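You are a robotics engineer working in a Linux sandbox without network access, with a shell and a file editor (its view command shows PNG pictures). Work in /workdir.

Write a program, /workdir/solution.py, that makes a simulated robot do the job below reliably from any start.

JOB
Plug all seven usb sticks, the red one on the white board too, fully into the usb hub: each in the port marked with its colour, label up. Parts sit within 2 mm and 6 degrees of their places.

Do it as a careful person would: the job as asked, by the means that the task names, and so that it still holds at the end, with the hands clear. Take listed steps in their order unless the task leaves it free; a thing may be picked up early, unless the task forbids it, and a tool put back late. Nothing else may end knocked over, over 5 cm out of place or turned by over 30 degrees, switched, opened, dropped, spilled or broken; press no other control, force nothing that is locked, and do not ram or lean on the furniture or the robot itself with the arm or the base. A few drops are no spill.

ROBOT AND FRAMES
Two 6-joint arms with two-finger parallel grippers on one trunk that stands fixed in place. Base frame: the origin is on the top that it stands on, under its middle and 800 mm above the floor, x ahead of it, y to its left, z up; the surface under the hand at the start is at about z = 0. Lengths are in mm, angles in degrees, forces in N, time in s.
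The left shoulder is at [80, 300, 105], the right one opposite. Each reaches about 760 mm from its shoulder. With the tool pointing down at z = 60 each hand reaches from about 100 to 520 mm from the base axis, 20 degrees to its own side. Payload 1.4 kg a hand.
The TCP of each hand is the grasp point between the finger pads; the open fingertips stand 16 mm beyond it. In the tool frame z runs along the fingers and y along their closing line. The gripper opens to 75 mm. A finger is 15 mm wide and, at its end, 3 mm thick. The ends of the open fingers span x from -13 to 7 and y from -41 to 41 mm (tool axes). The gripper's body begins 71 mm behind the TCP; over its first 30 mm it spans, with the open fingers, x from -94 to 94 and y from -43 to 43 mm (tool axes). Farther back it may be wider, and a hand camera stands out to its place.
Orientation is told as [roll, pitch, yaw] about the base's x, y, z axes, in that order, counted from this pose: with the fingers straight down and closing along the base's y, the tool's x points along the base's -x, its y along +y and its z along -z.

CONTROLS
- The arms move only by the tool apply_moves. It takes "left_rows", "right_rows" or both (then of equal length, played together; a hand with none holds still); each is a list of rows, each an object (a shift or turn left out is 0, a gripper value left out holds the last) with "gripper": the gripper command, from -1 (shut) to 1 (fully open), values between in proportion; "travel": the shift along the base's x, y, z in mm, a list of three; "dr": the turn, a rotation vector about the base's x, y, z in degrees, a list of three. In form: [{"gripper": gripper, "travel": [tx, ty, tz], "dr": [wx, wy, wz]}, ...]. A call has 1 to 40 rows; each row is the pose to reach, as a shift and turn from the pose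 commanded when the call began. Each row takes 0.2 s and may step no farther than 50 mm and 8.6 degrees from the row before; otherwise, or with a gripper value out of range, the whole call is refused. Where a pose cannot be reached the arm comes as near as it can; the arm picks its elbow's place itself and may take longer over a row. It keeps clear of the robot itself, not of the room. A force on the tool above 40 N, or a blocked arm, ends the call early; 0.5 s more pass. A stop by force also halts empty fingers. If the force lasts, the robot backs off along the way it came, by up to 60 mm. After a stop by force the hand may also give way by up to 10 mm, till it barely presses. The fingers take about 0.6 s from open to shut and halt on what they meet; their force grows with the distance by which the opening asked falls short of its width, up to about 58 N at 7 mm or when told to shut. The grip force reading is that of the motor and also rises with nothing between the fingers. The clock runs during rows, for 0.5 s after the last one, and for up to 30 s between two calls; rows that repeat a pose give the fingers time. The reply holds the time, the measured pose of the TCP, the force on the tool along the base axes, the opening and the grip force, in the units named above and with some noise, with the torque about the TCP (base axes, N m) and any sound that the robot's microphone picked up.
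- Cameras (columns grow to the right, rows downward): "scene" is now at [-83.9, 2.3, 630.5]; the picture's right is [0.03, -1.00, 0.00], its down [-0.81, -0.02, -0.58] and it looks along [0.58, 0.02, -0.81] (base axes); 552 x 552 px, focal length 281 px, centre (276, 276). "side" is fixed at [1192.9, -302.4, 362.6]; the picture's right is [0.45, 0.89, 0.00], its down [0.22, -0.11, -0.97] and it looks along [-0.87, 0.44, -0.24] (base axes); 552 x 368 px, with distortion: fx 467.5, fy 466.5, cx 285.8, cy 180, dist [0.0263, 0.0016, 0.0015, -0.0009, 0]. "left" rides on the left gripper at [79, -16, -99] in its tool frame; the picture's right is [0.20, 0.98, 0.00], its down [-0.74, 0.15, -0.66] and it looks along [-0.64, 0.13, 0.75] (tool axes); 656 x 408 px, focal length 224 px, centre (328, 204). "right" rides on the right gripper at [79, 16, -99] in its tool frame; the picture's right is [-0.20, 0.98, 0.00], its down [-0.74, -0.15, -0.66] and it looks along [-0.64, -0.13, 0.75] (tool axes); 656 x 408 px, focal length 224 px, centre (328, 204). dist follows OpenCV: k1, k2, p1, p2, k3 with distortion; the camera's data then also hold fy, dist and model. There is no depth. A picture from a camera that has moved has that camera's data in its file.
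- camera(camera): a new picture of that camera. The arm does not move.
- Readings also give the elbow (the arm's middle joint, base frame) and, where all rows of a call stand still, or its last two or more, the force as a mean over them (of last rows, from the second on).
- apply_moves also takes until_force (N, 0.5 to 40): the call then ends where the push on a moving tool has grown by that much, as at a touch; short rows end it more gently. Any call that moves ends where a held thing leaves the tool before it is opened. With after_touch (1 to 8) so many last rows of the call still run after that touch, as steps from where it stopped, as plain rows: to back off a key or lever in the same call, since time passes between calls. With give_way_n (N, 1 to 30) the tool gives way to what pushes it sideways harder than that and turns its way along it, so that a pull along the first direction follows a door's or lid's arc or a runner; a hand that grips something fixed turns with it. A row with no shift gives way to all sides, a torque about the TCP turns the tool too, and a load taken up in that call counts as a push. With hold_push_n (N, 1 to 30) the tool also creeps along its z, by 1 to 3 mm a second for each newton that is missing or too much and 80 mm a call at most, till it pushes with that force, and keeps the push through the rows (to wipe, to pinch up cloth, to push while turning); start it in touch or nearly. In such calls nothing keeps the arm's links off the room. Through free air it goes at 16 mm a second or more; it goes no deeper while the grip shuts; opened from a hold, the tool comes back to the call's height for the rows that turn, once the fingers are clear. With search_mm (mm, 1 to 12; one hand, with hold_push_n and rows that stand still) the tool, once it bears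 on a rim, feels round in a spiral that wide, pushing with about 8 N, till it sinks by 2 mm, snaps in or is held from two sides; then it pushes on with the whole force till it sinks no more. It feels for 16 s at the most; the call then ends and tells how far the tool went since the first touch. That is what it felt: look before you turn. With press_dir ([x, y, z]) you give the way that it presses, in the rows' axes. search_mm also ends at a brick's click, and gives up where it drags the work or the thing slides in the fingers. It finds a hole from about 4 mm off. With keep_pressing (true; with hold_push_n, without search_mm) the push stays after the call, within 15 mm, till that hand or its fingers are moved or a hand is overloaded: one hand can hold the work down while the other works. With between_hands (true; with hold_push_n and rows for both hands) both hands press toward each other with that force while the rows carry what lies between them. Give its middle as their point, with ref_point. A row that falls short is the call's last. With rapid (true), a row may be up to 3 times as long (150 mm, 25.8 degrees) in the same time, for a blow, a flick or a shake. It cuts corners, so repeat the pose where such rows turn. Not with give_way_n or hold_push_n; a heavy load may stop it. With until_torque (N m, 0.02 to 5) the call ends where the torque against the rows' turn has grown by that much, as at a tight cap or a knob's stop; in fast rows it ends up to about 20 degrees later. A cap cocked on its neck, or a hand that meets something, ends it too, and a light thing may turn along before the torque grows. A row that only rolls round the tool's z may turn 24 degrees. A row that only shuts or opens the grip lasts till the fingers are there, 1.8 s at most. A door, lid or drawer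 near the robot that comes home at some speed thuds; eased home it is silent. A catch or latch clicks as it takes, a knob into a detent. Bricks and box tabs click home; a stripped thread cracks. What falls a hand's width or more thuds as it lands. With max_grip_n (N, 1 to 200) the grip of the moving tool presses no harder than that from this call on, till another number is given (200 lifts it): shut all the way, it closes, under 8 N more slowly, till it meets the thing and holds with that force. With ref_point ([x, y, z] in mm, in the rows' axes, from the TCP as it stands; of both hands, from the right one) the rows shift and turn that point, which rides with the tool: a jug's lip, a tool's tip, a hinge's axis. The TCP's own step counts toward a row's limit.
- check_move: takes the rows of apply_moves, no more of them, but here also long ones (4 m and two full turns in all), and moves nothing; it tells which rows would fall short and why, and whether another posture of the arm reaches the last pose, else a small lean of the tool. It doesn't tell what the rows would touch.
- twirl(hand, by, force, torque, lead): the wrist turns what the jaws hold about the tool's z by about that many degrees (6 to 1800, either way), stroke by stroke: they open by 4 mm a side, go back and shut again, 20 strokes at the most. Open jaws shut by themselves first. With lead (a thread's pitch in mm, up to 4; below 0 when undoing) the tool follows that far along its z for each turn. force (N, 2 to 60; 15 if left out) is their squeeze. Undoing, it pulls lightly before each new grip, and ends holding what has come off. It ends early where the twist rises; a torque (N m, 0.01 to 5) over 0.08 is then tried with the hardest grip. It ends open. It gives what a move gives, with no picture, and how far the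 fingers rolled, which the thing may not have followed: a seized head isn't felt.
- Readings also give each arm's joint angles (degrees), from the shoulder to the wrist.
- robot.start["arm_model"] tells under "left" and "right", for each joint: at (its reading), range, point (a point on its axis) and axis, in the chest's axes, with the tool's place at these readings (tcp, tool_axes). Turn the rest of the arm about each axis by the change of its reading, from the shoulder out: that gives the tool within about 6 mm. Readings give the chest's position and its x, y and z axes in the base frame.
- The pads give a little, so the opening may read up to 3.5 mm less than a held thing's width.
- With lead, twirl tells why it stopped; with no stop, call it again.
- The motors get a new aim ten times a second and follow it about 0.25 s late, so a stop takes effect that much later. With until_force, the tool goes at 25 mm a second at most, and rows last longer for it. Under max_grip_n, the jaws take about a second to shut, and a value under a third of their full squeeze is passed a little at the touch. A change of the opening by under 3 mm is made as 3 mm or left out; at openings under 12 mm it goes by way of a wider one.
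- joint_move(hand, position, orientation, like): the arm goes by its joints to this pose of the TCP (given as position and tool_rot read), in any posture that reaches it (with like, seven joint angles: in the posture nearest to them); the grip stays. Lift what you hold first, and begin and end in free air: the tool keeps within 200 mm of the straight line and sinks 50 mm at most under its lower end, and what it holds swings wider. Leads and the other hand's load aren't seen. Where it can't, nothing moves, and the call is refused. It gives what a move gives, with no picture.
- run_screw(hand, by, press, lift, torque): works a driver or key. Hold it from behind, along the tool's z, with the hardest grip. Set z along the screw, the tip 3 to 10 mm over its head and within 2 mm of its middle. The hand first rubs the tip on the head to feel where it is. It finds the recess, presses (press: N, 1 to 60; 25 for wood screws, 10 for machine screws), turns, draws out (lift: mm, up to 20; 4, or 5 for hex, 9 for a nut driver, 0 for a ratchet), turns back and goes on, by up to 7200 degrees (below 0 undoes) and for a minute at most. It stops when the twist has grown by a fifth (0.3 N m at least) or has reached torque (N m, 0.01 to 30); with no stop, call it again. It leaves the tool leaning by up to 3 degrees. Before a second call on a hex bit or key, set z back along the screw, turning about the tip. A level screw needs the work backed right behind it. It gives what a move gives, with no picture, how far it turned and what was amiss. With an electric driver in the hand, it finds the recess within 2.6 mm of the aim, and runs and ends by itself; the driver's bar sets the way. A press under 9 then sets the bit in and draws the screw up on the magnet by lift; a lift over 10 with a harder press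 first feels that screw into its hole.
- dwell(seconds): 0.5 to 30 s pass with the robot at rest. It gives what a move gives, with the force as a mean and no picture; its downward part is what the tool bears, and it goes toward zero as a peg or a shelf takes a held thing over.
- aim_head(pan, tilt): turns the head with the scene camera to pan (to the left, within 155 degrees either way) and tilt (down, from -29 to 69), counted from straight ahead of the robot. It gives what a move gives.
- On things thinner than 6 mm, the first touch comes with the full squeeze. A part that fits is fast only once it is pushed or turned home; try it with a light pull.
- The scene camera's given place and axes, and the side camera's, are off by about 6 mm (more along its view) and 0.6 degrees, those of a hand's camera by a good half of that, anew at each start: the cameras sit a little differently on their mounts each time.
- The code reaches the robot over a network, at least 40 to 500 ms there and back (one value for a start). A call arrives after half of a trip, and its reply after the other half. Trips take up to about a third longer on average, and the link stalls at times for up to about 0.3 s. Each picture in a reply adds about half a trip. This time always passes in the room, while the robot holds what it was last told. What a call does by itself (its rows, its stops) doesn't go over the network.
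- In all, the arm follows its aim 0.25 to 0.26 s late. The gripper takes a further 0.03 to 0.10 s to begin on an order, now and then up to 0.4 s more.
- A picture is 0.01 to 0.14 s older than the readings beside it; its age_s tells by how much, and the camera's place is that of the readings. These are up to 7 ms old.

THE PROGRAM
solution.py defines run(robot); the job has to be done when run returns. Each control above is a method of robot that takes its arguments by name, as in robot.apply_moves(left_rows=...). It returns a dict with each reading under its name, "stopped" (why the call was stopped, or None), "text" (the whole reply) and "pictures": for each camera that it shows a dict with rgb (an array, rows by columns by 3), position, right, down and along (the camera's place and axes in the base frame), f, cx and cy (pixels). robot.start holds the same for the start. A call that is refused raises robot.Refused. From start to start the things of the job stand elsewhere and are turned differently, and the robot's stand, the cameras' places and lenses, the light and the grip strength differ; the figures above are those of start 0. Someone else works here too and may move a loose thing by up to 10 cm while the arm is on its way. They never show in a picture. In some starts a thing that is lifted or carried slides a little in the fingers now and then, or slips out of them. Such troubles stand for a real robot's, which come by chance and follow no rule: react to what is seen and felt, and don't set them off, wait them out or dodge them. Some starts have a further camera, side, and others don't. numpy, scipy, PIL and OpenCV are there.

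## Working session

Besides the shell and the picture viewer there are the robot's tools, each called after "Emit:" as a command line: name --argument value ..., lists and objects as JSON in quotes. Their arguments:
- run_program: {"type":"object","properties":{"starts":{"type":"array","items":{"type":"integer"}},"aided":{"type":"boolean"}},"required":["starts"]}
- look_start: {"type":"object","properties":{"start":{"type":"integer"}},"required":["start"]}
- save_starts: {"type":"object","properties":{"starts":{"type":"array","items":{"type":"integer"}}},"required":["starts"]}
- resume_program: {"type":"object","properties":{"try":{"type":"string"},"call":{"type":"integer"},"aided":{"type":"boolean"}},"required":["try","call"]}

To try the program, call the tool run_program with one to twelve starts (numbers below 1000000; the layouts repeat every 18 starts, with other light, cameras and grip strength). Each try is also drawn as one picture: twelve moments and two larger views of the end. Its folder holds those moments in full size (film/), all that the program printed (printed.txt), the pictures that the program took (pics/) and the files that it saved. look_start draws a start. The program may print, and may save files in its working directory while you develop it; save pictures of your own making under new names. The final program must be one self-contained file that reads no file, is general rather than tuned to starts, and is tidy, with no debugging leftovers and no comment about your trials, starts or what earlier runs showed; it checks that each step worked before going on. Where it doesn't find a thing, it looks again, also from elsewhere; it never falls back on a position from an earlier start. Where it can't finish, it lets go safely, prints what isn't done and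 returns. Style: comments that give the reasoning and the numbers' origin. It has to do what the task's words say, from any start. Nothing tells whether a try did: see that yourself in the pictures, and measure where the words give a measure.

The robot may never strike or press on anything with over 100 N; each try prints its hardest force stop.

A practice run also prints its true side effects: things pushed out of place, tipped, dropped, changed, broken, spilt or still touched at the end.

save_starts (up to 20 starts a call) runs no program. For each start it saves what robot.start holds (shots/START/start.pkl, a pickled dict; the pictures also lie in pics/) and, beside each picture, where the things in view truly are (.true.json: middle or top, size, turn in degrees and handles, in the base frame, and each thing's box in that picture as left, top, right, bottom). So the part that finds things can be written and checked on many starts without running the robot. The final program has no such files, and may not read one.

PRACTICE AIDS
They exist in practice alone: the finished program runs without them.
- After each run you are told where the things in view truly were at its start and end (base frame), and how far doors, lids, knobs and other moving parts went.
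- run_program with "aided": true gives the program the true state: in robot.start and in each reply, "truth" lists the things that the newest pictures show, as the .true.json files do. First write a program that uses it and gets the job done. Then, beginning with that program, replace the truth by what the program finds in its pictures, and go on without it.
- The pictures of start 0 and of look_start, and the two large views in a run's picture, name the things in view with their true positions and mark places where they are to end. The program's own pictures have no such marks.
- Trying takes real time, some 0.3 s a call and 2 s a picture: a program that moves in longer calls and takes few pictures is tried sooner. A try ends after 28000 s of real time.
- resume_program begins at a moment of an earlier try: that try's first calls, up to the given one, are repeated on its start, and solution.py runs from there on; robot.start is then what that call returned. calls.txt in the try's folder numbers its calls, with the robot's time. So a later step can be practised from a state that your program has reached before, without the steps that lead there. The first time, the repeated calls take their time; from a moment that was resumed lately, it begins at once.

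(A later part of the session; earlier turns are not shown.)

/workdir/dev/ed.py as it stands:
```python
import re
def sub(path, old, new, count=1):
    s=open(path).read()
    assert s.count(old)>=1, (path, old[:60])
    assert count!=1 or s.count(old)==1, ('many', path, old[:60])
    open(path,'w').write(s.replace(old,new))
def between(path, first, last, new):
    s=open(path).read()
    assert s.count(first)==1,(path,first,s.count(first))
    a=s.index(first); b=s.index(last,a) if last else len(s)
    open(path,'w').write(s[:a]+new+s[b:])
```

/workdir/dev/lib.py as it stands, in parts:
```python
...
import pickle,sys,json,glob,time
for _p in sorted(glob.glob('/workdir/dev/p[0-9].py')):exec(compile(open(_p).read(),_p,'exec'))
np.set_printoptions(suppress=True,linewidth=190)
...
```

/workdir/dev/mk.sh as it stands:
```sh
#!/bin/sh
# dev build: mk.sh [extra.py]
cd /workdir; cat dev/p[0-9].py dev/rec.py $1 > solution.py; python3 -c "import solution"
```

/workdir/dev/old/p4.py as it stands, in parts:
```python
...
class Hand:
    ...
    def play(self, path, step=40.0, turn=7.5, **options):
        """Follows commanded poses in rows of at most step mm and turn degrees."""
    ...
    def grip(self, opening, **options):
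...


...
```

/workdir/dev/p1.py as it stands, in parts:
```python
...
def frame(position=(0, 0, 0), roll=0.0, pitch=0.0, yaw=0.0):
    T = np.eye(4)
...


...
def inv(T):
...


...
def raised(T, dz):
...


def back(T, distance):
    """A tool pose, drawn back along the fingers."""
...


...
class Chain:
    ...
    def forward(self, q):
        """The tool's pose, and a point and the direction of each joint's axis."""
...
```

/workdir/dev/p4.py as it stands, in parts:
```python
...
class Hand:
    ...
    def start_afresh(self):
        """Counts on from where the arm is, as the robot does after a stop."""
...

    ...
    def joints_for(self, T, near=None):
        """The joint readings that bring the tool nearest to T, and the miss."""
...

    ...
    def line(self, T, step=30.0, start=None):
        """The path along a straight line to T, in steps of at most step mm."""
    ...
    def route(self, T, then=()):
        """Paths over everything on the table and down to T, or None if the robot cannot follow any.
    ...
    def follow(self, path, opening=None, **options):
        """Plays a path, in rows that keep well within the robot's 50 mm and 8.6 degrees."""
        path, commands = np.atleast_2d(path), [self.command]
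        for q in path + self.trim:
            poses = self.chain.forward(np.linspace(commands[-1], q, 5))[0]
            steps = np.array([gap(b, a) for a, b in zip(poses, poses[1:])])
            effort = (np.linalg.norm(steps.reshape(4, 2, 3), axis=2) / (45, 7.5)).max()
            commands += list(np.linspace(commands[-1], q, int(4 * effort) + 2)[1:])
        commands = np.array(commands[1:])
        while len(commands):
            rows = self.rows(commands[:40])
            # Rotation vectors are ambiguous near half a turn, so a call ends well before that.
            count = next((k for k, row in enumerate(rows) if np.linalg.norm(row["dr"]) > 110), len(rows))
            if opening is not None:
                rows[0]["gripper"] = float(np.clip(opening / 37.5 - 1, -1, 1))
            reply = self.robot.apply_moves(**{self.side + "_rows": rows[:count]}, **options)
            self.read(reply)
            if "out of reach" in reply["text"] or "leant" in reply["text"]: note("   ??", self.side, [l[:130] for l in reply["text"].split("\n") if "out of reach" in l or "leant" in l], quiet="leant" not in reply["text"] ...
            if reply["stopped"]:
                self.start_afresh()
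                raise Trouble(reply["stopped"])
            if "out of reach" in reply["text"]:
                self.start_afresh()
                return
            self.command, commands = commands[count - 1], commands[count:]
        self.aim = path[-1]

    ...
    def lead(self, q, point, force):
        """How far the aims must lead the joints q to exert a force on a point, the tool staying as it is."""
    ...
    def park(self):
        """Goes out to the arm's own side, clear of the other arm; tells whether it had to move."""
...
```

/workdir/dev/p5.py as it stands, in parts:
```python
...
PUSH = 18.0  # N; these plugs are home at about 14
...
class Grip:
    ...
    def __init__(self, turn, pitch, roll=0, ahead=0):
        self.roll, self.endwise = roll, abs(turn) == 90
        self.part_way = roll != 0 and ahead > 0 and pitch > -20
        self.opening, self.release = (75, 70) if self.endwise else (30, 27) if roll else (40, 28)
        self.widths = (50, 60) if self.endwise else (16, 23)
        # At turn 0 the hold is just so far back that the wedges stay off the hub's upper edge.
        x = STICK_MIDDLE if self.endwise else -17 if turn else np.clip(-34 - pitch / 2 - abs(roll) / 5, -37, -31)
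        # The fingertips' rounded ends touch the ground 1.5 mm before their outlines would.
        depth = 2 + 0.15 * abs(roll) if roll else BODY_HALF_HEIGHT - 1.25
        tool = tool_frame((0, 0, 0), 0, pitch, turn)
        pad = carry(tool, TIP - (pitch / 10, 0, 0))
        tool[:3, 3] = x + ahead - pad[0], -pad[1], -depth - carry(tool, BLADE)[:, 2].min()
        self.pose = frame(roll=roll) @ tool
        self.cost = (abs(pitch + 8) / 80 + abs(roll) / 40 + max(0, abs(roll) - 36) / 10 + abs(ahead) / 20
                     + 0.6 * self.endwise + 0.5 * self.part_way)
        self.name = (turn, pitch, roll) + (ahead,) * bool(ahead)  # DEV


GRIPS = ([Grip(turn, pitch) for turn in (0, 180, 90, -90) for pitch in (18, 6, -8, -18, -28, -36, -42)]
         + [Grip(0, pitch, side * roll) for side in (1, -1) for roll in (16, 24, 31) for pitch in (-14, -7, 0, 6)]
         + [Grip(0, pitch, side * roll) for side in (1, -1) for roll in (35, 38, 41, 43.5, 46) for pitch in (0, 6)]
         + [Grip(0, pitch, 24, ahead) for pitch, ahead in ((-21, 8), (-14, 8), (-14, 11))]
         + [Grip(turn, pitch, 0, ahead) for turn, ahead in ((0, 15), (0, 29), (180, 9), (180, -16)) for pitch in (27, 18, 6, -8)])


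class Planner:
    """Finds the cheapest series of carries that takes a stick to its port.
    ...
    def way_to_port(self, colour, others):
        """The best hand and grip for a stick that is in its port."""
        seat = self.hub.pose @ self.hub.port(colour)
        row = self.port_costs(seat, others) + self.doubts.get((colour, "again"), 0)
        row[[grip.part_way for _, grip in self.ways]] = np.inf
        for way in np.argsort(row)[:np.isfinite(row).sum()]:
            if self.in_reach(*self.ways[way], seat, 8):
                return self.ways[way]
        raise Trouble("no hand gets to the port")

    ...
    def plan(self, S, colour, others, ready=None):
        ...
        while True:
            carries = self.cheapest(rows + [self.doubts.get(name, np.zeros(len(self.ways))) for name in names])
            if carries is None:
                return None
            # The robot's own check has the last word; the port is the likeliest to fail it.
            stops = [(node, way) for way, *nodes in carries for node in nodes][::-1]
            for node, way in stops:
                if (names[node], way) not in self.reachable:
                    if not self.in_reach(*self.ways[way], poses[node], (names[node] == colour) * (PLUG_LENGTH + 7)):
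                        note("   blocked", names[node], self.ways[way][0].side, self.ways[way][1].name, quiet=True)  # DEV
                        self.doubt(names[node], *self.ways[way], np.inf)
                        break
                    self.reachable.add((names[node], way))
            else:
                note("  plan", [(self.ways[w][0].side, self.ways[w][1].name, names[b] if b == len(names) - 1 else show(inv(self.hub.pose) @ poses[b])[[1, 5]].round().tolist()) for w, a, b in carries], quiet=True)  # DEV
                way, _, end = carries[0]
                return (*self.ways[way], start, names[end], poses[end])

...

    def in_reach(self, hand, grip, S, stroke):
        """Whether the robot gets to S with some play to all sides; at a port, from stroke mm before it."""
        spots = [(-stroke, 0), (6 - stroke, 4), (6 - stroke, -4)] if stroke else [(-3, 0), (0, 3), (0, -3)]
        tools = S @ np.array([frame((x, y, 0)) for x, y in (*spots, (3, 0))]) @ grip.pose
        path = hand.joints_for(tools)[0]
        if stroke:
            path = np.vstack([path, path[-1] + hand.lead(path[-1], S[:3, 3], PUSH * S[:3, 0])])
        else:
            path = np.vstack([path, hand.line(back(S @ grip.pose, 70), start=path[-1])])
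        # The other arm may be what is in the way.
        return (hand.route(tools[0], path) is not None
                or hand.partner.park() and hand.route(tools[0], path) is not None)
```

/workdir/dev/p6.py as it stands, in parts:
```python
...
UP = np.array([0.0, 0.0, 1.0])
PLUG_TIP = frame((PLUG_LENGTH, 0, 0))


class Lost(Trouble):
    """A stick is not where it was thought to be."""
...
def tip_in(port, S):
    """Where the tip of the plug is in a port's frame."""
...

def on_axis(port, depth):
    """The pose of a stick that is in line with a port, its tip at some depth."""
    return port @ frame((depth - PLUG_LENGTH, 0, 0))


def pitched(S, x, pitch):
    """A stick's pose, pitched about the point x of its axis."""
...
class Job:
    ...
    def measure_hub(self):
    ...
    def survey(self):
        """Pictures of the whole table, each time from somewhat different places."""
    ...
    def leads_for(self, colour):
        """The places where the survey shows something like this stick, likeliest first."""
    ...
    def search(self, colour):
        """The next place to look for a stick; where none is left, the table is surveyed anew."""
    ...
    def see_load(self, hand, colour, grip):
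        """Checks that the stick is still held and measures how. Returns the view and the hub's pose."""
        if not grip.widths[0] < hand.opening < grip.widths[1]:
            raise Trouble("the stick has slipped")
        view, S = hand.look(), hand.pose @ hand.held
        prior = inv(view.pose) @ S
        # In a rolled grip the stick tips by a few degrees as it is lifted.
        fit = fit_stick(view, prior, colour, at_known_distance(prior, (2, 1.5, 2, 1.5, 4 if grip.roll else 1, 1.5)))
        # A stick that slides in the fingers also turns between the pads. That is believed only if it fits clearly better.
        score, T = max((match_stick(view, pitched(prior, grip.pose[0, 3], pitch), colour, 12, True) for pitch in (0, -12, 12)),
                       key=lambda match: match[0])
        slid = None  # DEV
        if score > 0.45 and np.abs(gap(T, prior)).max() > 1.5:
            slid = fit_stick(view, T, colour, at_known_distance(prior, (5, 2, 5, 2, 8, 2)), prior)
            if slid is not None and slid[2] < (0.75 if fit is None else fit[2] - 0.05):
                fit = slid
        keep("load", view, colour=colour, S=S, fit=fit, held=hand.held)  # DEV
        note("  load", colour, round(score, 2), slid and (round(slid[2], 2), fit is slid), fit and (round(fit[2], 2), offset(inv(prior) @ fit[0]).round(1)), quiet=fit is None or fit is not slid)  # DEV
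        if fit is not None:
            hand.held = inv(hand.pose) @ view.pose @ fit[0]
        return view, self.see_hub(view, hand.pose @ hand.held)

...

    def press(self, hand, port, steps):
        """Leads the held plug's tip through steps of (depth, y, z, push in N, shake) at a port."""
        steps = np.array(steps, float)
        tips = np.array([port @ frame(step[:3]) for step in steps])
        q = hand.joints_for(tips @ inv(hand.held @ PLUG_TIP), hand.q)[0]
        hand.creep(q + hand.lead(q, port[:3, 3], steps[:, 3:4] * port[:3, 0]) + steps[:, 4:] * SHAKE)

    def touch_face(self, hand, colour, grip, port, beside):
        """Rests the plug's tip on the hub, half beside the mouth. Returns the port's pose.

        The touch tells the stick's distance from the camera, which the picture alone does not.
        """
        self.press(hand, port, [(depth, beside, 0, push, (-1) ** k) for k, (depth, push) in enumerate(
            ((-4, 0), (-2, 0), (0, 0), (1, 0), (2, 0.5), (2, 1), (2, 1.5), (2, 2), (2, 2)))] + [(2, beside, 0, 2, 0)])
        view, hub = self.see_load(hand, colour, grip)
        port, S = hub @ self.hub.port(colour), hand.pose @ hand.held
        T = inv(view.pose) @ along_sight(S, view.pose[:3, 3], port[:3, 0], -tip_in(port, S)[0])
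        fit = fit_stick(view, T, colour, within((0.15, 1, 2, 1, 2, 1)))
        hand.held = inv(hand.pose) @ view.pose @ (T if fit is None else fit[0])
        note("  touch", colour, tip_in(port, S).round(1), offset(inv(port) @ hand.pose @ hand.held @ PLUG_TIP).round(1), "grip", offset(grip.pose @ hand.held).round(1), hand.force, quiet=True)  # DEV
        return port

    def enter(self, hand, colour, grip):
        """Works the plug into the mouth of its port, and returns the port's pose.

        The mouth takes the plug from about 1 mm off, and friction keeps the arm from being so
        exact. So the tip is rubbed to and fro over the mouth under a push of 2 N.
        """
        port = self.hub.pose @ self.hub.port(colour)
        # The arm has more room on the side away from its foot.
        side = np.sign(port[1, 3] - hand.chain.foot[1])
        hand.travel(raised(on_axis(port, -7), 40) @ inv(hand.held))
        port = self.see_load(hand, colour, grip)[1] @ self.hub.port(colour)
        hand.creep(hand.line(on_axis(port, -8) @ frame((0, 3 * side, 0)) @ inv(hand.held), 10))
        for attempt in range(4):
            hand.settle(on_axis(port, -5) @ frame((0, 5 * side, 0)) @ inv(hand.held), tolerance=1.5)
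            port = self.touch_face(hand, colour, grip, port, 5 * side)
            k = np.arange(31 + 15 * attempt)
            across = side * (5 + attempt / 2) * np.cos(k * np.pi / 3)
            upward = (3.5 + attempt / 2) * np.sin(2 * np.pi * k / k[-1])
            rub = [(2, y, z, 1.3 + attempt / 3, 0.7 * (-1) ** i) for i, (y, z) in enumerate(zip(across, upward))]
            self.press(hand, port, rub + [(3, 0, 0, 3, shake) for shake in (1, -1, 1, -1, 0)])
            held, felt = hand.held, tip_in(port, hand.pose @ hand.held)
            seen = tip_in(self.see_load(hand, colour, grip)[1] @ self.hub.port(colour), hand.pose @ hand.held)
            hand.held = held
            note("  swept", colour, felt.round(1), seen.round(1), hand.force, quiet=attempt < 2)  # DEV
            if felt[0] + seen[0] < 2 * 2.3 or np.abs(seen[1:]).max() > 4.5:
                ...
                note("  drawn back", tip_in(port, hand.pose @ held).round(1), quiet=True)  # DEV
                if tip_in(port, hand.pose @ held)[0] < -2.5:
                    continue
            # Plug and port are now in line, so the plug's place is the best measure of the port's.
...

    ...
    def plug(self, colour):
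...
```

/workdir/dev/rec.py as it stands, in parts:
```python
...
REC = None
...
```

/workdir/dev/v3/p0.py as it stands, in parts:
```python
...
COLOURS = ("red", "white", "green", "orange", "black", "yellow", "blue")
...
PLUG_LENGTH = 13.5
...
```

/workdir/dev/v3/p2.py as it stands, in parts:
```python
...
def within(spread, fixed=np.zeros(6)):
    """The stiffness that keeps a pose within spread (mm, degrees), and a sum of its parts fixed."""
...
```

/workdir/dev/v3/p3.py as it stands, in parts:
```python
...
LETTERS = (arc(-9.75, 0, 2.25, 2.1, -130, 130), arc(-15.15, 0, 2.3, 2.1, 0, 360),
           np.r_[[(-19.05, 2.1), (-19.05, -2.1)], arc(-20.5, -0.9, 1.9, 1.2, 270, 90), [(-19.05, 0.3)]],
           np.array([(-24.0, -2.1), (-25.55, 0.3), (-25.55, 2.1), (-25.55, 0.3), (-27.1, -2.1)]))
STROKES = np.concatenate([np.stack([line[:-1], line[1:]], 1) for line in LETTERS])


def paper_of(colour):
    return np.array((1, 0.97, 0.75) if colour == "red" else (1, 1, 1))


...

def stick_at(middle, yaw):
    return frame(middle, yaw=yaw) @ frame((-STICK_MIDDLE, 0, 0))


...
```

```bash
cd /workdir; sed -n 60,240p dev/p3.py
```

```text
        self.hole = self.spot(x + 39.35, y - 3.0, 1.0, 1.0)
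        self.unknown, self.text = np.zeros(x.shape, bool), np.zeros(x.shape)
        if colour == "red":
            # Its label is a blank pad, 1.1 mm thick.
            pad = [rounded_box(a + 8.1, b, 7.75, 6.9, 1.0) for a, b in ((x, y), self.at(top + 1.1))]
            self.label = cover(np.minimum(*pad), blur)
            return
        self.label = cover(rounded_box(x - LABEL_X, y, 13.3, 6.8, 1.2), blur)
        self.text = 0.4 * self.spot(x - LABEL_X, y, 9.7, 2.6)
        if colour != "white":
            self.unknown = rounded_box(x - LABEL_X, y, 11.5, 4.8, 2.0) < 0
        elif np.mean(self.smear) < 1.3:
            self.text = 0.85 * self.lettering()

    def at(self, z):
        return np.moveaxis((self.level + self.rise * z)[..., :2], -1, 0)

    def body_edge(self, z):
        x, y = self.at(z)
        half = BODY_LENGTH / 2
        return rounded_box(x + half, y, half, BODY_HALF_WIDTH, np.where(x < -half, 7.8, 2.4))

    def plug_edge(self, z):
        x, y = self.at(z)
        return rounded_box(x - PLUG_LENGTH / 2 + 1, y, PLUG_LENGTH / 2 + 1, PLUG_HALF_WIDTH, 0.3)

    def spot(self, x, y, half_x, half_y):
        """A rectangle that may be smaller than the blur."""
        return band(x, half_x, self.smear[0]) * band(y, half_y, self.smear[1])

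    def lettering(self):
        smear = np.mean(self.smear)
        near = rounded_box(self.x - LABEL_X, self.y, 10.5, 2.7, 0) < 3 * smear
        points = np.c_[self.x[near], self.y[near]][:, None] - STROKES[:, 0]
        way = STROKES[:, 1] - STROKES[:, 0]
        share = np.clip((points * way).sum(-1) / (way ** 2).sum(-1), 0, 1)
        ink = np.zeros(near.shape)
        ink[near] = band(np.linalg.norm(points - share[..., None] * way, axis=-1).min(1), 0.45, smear)
        return ink

    def layers(self):
        """The stick's parts, with shading that changes round its sides and on the ground by them."""
        u, v = (self.x - STICK_MIDDLE) / 30, self.y / 15
        sides = self.body - self.top
        shadow = self.ground * np.exp(-np.maximum(self.outline, 0) / 2)
        return np.stack([self.top, self.top * u, self.label, self.text, self.hole, self.plug, self.plug_top,
                         self.windows, *(part * k for part in (sides, shadow) for k in (1, u, v))], -1)

    def template(self, sigma):
        """The stick's usual contrast on a grey ground (a label's brightness is 1), and weights.

        The metal plug may mirror a lamp or the dark room, so it counts for little.
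        """
        tint = np.array(TINT[self.colour])
        shadow = 0.3 * np.exp(-np.maximum(self.outline, 0) / 2.5)
        image = (0.6 * self.body + 0.4 * self.top - 0.7 * self.hole)[..., None] * tint
        image += self.label[..., None] * (paper_of(self.colour) - tint)
        greys = 0.85 * self.ground * (1 - shadow) - self.text + 0.6 * self.plug - 0.5 * self.windows
        weights = (self.outline < 4) * np.where(self.at(0)[0] < -0.5, 1, 0.15 if self.colour == "white" else 1)
        return (contrast(170 * np.maximum(image + greys[..., None], 0), np.ones(weights.shape), sigma),
                weights.astype(np.float32))


def spot_sticks(view, colour, centre, reach, blind):
    """The likeliest poses of a stick within reach mm of centre and level with it.

    The picture is laid onto the plane of the stick's top, where only the heading is open.
    """
    camera = view.pose[:3, 3] - centre
    step = float(np.clip(np.linalg.norm(camera) / view.f * 1.3, 1.5, 2.6))
    half = int(38 / step)
    x_range, y_range = (centre[k] + np.array([-1, 1]) * (reach + half * step) for k in (0, 1))
    image, valid = view.flatten(centre[2] + BODY_HALF_HEIGHT, x_range, y_range, step, blind)
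    if valid.mean() < 0.05:
        return []
    image = contrast(image, valid, 7 / step)
    grid = np.arange(-half, half + 1) * step
    rays = np.dstack([*np.meshgrid(grid, grid, indexing="ij"), np.full((len(grid),) * 2, BODY_HALF_HEIGHT)]) - camera
    yaws = np.arange(0, 360, 15)
    scores = [likeness(image, valid, *StickDrawing(stick_at(-camera, yaw), rays, colour, 0.9).template(7 / step))
              for yaw in yaws]
    scores, best = np.max(scores, 0), yaws[np.argmax(scores, 0)]
    rows, columns = np.nonzero((scores == cv2.dilate(scores, np.ones((half, half)))) & (scores > 0.3))
    peaks = sorted(zip(rows, columns), key=lambda at: -scores[at])[:3]
    return [stick_at(centre + (i * step - reach, j * step - reach, 0), best[i, j]) for i, j in peaks]


def match_stick(view, T, colour, radius, close=False):
    """The best likeness of a drawn stick within radius pixels of T, and the pose there.

    From close by the pattern on its top is enough, so shadows and background can be left out.
    """
    box = view.box_round(view.project(T, stick_corners(9)))
    if box is None or T[2, 3] < 40:
        return 0.0, T
    drawing = StickDrawing(T, view.rays(box), colour, 0.9)
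    sigma = 1.5 if close else min(5 * view.f / T[2, 3], 6)
    template, weights = drawing.template(sigma)
    if close:
        top = (drawing.body_edge(BODY_HALF_HEIGHT) < -1) & ~drawing.unknown
        weights = top * np.where(cut(view.hidden, box), 0.2, 1).astype(np.float32)
    wide = np.array(box) + (0, 0, 2 * radius, 2 * radius)
    image, valid = (cut(cv2.copyMakeBorder(a, *[radius] * 4, cv2.BORDER_CONSTANT), wide)
                    for a in (view.rgb, 1 - view.hidden))
    image = contrast(cv2.GaussianBlur(image, (0, 0), 0.6), valid, sigma)
    _, score, _, at = cv2.minMaxLoc(likeness(image, valid, template, weights))
    return score, frame((*((np.array(at) - radius) / view.f * T[2, 3]), 0)) @ T


def at_known_distance(T, spread):
    """The stiffness for a stick at T that may move within spread, but not along the line of sight.

    One picture tells that distance only to some millimetres, and mostly too short.
    """
    middle = np.array([STICK_MIDDLE, 0, 0])
    sight = middle - inv(T)[:3, 3]
    sight /= np.linalg.norm(sight)
    return within(spread, np.r_[sight, np.radians(np.cross(middle, sight))])


def along_sight(S, camera, normal, distance):
    """The stick S, slid along the line of sight till it has moved by distance along normal."""
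    sight = middle_of(S) - camera
    return frame(sight * distance / (sight @ normal)) @ S


def fit_stick(view, T, colour, stiffness, prior=None):
    """Fits a stick whose pose T is good to about two pixels, first in a blurred picture.

    Returns the pose in the camera's frame, how dark the lettering is (0 to about 1) and the
    misfit, or None if too little of the stick is in sight.
    """
    prior = T if prior is None else prior
    for blur in (1.6, 0.9):
        box = view.box_round(view.project(T, stick_corners(6)))
        if box is None:
            return None
        rays = view.rays(box)
        drawing = StickDrawing(T, rays, colour, blur)
        mask = (drawing.outline < 1.5 + blur) & ~drawing.unknown
        seen = mask & (cut(view.hidden, box) == 0)
        if seen.sum() < max(60, 0.4 * mask.sum()):
            return None
        image = cv2.GaussianBlur(view.rgb, (0, 0), np.sqrt(blur ** 2 - BLUR ** 2))
        patch = (high_pass(cut(image, box), seen, 2 + blur)[seen],
                 lambda P: high_pass(StickDrawing(P, rays, colour, blur).layers(), seen, 2 + blur)[seen])
        T, _, [(paint, misfit)] = match_layers([patch], T, stiffness, prior, 6)
    return T, -paint[3].mean() / cut(image, box)[seen].mean(), misfit


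def colour_of(view, T, guess):
    """The colour of the stick at T, from the hue of its body against that of its label."""
    box = view.box_round(view.project(T, stick_corners(4)))
    drawing = StickDrawing(T, view.rays(box), guess, 1.0)
    seen = (drawing.outline < 2) & ~drawing.unknown & (cut(view.hidden, box) == 0)
    layers = np.stack([drawing.top - drawing.label, drawing.label, drawing.body - drawing.top, drawing.text,
                       drawing.plug, drawing.ground], -1)[seen]
    body, label = np.linalg.solve(layers.T @ layers + 0.01 * np.eye(6), layers.T @ cut(view.rgb, box)[seen])[:2]
    # The share of red, green and blue light that the body swallows; blur thins all three alike.
    swallowed = 1 - body / np.maximum(label / paper_of(guess), 1)
    if np.linalg.norm(swallowed) < 0.4:
        return "white"
    usual = {colour: 1 - np.array(tint) for colour, tint in TINT.items() if colour != "white"}
    return max(usual, key=lambda colour: usual[colour] @ swallowed / np.linalg.norm(usual[colour]))


def find_sticks(view, colour, centre, reach, blind=()):
    """Likeness and rough pose of the things round centre that look like this stick, best first."""
    found = []
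    for S in spot_sticks(view, colour, np.array(centre, float), reach, blind):
        guesses = [inv(view.pose) @ stick_at(middle_of(S), heading(S) + turn) for turn in (-6, 0, 6, 174, 180, 186)]
        score, T = max((match_stick(view, T, colour, 4) for T in guesses), key=lambda match: match[0])
        if score > 0.4:
            found.append((score - 0.25 * (colour_of(view, T, colour) != colour), view.pose @ T))
    return sorted(found, key=lambda entry: -entry[0])
```

```bash
cd /workdir; mkdir -p dev/v4; cp dev/p?.py dev/v4/; cat > /tmp/ed1.py <<'E'
import sys; sys.path.insert(0,'/workdir/dev')
from ed import *
p3,p4,p5,p6=(f'/workdir/dev/p{k}.py' for k in (3,4,5,6))
sub(p4,'''            if "out of reach" in reply["text"]:
                self.start_afresh()
                return
''','''            short = re.search(r"out of reach.*?row (\\d+).*?short by ([\\d.]+) mm", reply["text"])
            if short and float(short[2]) <= 6:
                # The call ends at that row, and the robot counts on from as far as it got on the way there.
                ends = np.vstack([self.command, commands])[int(short[1]) - 1:][:2]
                length = np.linalg.norm(np.diff(self.chain.forward(ends)[0][:, :3, 3], axis=0))
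                self.command = ends[1] + (ends[0] - ends[1]) * float(short[2]) / max(length, float(short[2]), 0.1)
                self.aim = self.command - self.trim
                return
            if "out of reach" in reply["text"]:
                self.start_afresh()
                return
''')
sub(p3,'''def stick_at(middle, yaw):''','''def on_axis(port, depth):
    """The pose of a stick that is in line with a port, its tip at some depth."""
    return port @ frame((depth - PLUG_LENGTH, 0, 0))


def stick_at(middle, yaw):''')
sub(p6,'''def on_axis(port, depth):
    """The pose of a stick that is in line with a port, its tip at some depth."""
    return port @ frame((depth - PLUG_LENGTH, 0, 0))


''','')
sub(p6,'PLUG_TIP = frame((PLUG_LENGTH, 0, 0))\n','')
sub(p3,'''def paper_of(''','''PLUG_TIP = frame((PLUG_LENGTH, 0, 0))


def paper_of(''')
sub(p3,'for line in LETTERS])\n\n\nPLUG_TIP','for line in LETTERS])\nPLUG_TIP')
sub(p5,'''        self.name = (turn, pitch, roll) + (ahead,) * bool(ahead)  # DEV
''','''        self.name = (turn, pitch, roll) + (ahead,) * bool(ahead)  # DEV

    def at_port(self, port, depth, y=0, z=0):
        """The pose to bring the stick to, for its plug's tip at a point of a port's frame.

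        The first 5 mm of a port have play. Till then a steeply rolled hand also swings the stick's
        tail aside and up, which gains as much room for the camera as 8 more degrees of roll would.
        """
        share = np.clip((10 - depth) / 5, 0, 1) * (abs(self.roll) > 28)
        return port @ frame((depth, y, z), 0, 4 * share, 6 * share * np.sign(self.roll)) @ inv(PLUG_TIP)
''')
sub(p5,'for roll in (35, 38, 41, 43.5, 46) for pitch in (0, 6)]','for roll in (33.5, 36, 38.5, 41, 44) for pitch in (0, 6)]')
sub(p5,'max(0, abs(roll) - 36) / 10','max(0, abs(roll) - 32) / 10')
sub(p5,'''            if self.in_reach(*self.ways[way], seat, 8):
''','''            hand, grip = self.ways[way]
            if self.in_reach(hand, grip, [on_axis(seat, depth) for depth in (8, PLUG_LENGTH + 3)], PUSH):
''')
sub(p5,'''                return self.ways[way]
''','''                return hand, grip
''')
sub(p5,'''                    if not self.in_reach(*self.ways[way], poses[node], (names[node] == colour) * (PLUG_LENGTH + 7)):
''','''                    if not (self.can_plug if names[node] == colour else self.can_take)(*self.ways[way], poses[node]):
''')
between(p5,'    def in_reach(self',None,'''    def can_take(self, hand, grip, S):
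        return self.in_reach(hand, grip, [S @ frame((x, y, 0)) for x, y in ((-3, 0), (0, 3), (0, -3), (3, 0))])

    def can_plug(self, hand, grip, port):
        spots = (-7, 0), (-1, 4), (-1, -4), (PLUG_LENGTH + 3, 0)
        return self.in_reach(hand, grip, [grip.at_port(port, *spot) for spot in spots], PUSH)

    def in_reach(self, hand, grip, sticks, push=0):
        """Whether the robot gets a stick to these poses, and can then push it on or else draw the hand back."""
        tools = np.array(sticks) @ grip.pose
        path = hand.joints_for(tools)[0]
        if push:
            path = np.vstack([path, path[-1] + hand.lead(path[-1], sticks[-1][:3, 3], push * sticks[-1][:3, 0])])
        else:
            path = np.vstack([path, hand.line(back(tools[-1], 70), start=path[-1])])
        # The other arm may be what is in the way.
        return (hand.route(tools[0], path) is not None
                or hand.partner.park() and hand.route(tools[0], path) is not None)
''')
sub(p6,'def press(self, hand, port, steps):','def press(self, hand, grip, port, steps):')
sub(p6,'''        tips = np.array([port @ frame(step[:3]) for step in steps])
        q = hand.joints_for(tips @ inv(hand.held @ PLUG_TIP), hand.q)[0]
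''','''        sticks = np.array([grip.at_port(port, *step[:3]) for step in steps])
        q = hand.joints_for(sticks @ inv(hand.held), hand.q)[0]
''')
sub(p6,'self.press(hand, port,','self.press(hand, grip, port,',0)
sub(p6,'raised(on_axis(port, -7), 40)','raised(grip.at_port(port, -7), 40)')
sub(p6,'on_axis(port, -8) @ frame((0, 3 * side, 0))','grip.at_port(port, -8, 3 * side)')
sub(p6,'on_axis(port, -5) @ frame((0, 5 * side, 0))','grip.at_port(port, -5, 5 * side)')
sub(p6,'''                if tip_in(port, hand.pose @ held)[0] < -2.5:
''','''                if felt[0] < 1.5 or tip_in(port, hand.pose @ held)[0] < -2.5:
''')
sub(p6,'''            try:
                self.press(hand, grip, port, [(depth, 0, 0, force, (-1) ** k * (force > 0)) for k, force in enumerate(forces)])
''','''            first = max(5, tip_in(port, hand.pose @ hand.held)[0]) + 2
            try:
                self.press(hand, grip, port, [(min(first + 2 * k, depth), 0, 0, force, (-1) ** k * (force > 0))
                                              for k, force in enumerate(forces)])
''')
sub(p6,'(2, 1.5, 2, 1.5, 4 if grip.roll else 1, 1.5)','(2, 1.5, 2, 0.1, 4 if grip.roll else 1, 1.5)')
sub(p6,'(5, 2, 5, 2, 8, 2)','(5, 2, 5, 0.1, 8, 2)')
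sub(p6,'within((0.15, 1, 2, 1, 2, 1))','within((0.15, 1, 2, 0.1, 2 if grip.roll else 1, 1))')
sub(p6,'''        # In a rolled grip the stick tips by a few degrees as it is lifted.
''','''        # The pads keep the stick from rolling, but in a rolled grip it tips by a few degrees as it is lifted.
''')
E
python3 /tmp/ed1.py; cat > dev/e30.py <<'E'
def _run(self):
    self.measure_hub()
    self.survey()
    for colour in COLOURS:
        if self.leads_for(colour):
            self.sticks[colour] = self.leads[colour].pop(0)
    self.plug('red')
    print([l[5:110] for l in REC.lines if ' to red' in l or 'swept' in l or 'pushed' in l])
Job.run = _run
E
dev/mk.sh dev/e30.py; grep -n "def match_layers" -A42 dev/p2.py; grep -n "def within" -A12 dev/p2.py
```

```text
124:def match_layers(patches, T, stiffness, prior, rounds):
125-    """Moves the pose T until drawn layers explain the picture's patches best.
126-
127-    A patch is (pixel colours, draw), where draw(T) gives one column per layer. The layers'
128-    colours are solved anew at each step, so light and colour cast do not matter. stiffness
129-    ties T to the pose prior. Returns the pose, its information matrix, and each patch's layer
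130-    colours and misfit.
131-    """
132-    weights = [np.ones((len(colours), 1)) for colours, _ in patches]
133-    for _ in range(rounds):
134-        information, pull, results = np.zeros((6, 6)), np.zeros(6), []
135-        for k, (colours, draw) in enumerate(patches):
136-            layers = draw(T)
137-            for _ in range(2):
138-                weighted = layers * weights[k]
139-                solver = np.linalg.solve(weighted.T @ layers + 1e-3 * np.eye(layers.shape[1]), weighted.T)
140-                paint = solver @ colours
141-                rest = colours - layers @ paint
142-                size = np.sqrt((rest ** 2).mean(1, keepdims=True))
143-                noise = 1.5 * np.median(size) + 0.02 * colours.std(0).mean() + 0.3
144-                weights[k] = 1 / (1 + (size / (3 * noise)) ** 2)
145-            J = []
146-            for step in 0.02 * np.eye(6):
147-                change = (draw(T @ nudge(step)) - layers) @ paint / 0.02
148-                J.append((change - layers @ (solver @ change)).ravel())
149-            J = np.array(J)
150-            # Neighbouring pixels and the three channels err together: count one in 30.
151-            trusted = J * np.repeat(weights[k][:, 0], 3) / (30 * noise ** 2)
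152-            information += trusted @ J.T
153-            pull += trusted @ rest.ravel()
154-            results.append((paint, np.sqrt((rest ** 2).mean() / (colours.var(0).mean() + 1e-6))))
155-        step = np.linalg.solve(information + stiffness, pull - stiffness @ offset(inv(prior) @ T))
156-        T = T @ nudge(step)
157-        if np.abs(step).max() < 0.02:
158-            break
159-    return T, information, results
160-
161-
162-# ---------------------------------------------------------------------------- the hub
163-
164-class Mark:
165-    """A printed rectangle with a white rim on the hub's front (normal 0) or top (normal 2)."""
166-
119:def within(spread, fixed=np.zeros(6)):
120-    """The stiffness that keeps a pose within spread (mm, degrees), and a sum of its parts fixed."""
121-    return np.diag(1 / np.asarray(spread, float) ** 2) + 100 * np.outer(fixed, fixed)
122-
123-
124-def match_layers(patches, T, stiffness, prior, rounds):
125-    """Moves the pose T until drawn layers explain the picture's patches best.
126-
127-    A patch is (pixel colours, draw), where draw(T) gives one column per layer. The layers'
128-    colours are solved anew at each step, so light and colour cast do not matter. stiffness
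129-    ties T to the pose prior. Returns the pose, its information matrix, and each patch's layer
130-    colours and misfit.
131-    """
```

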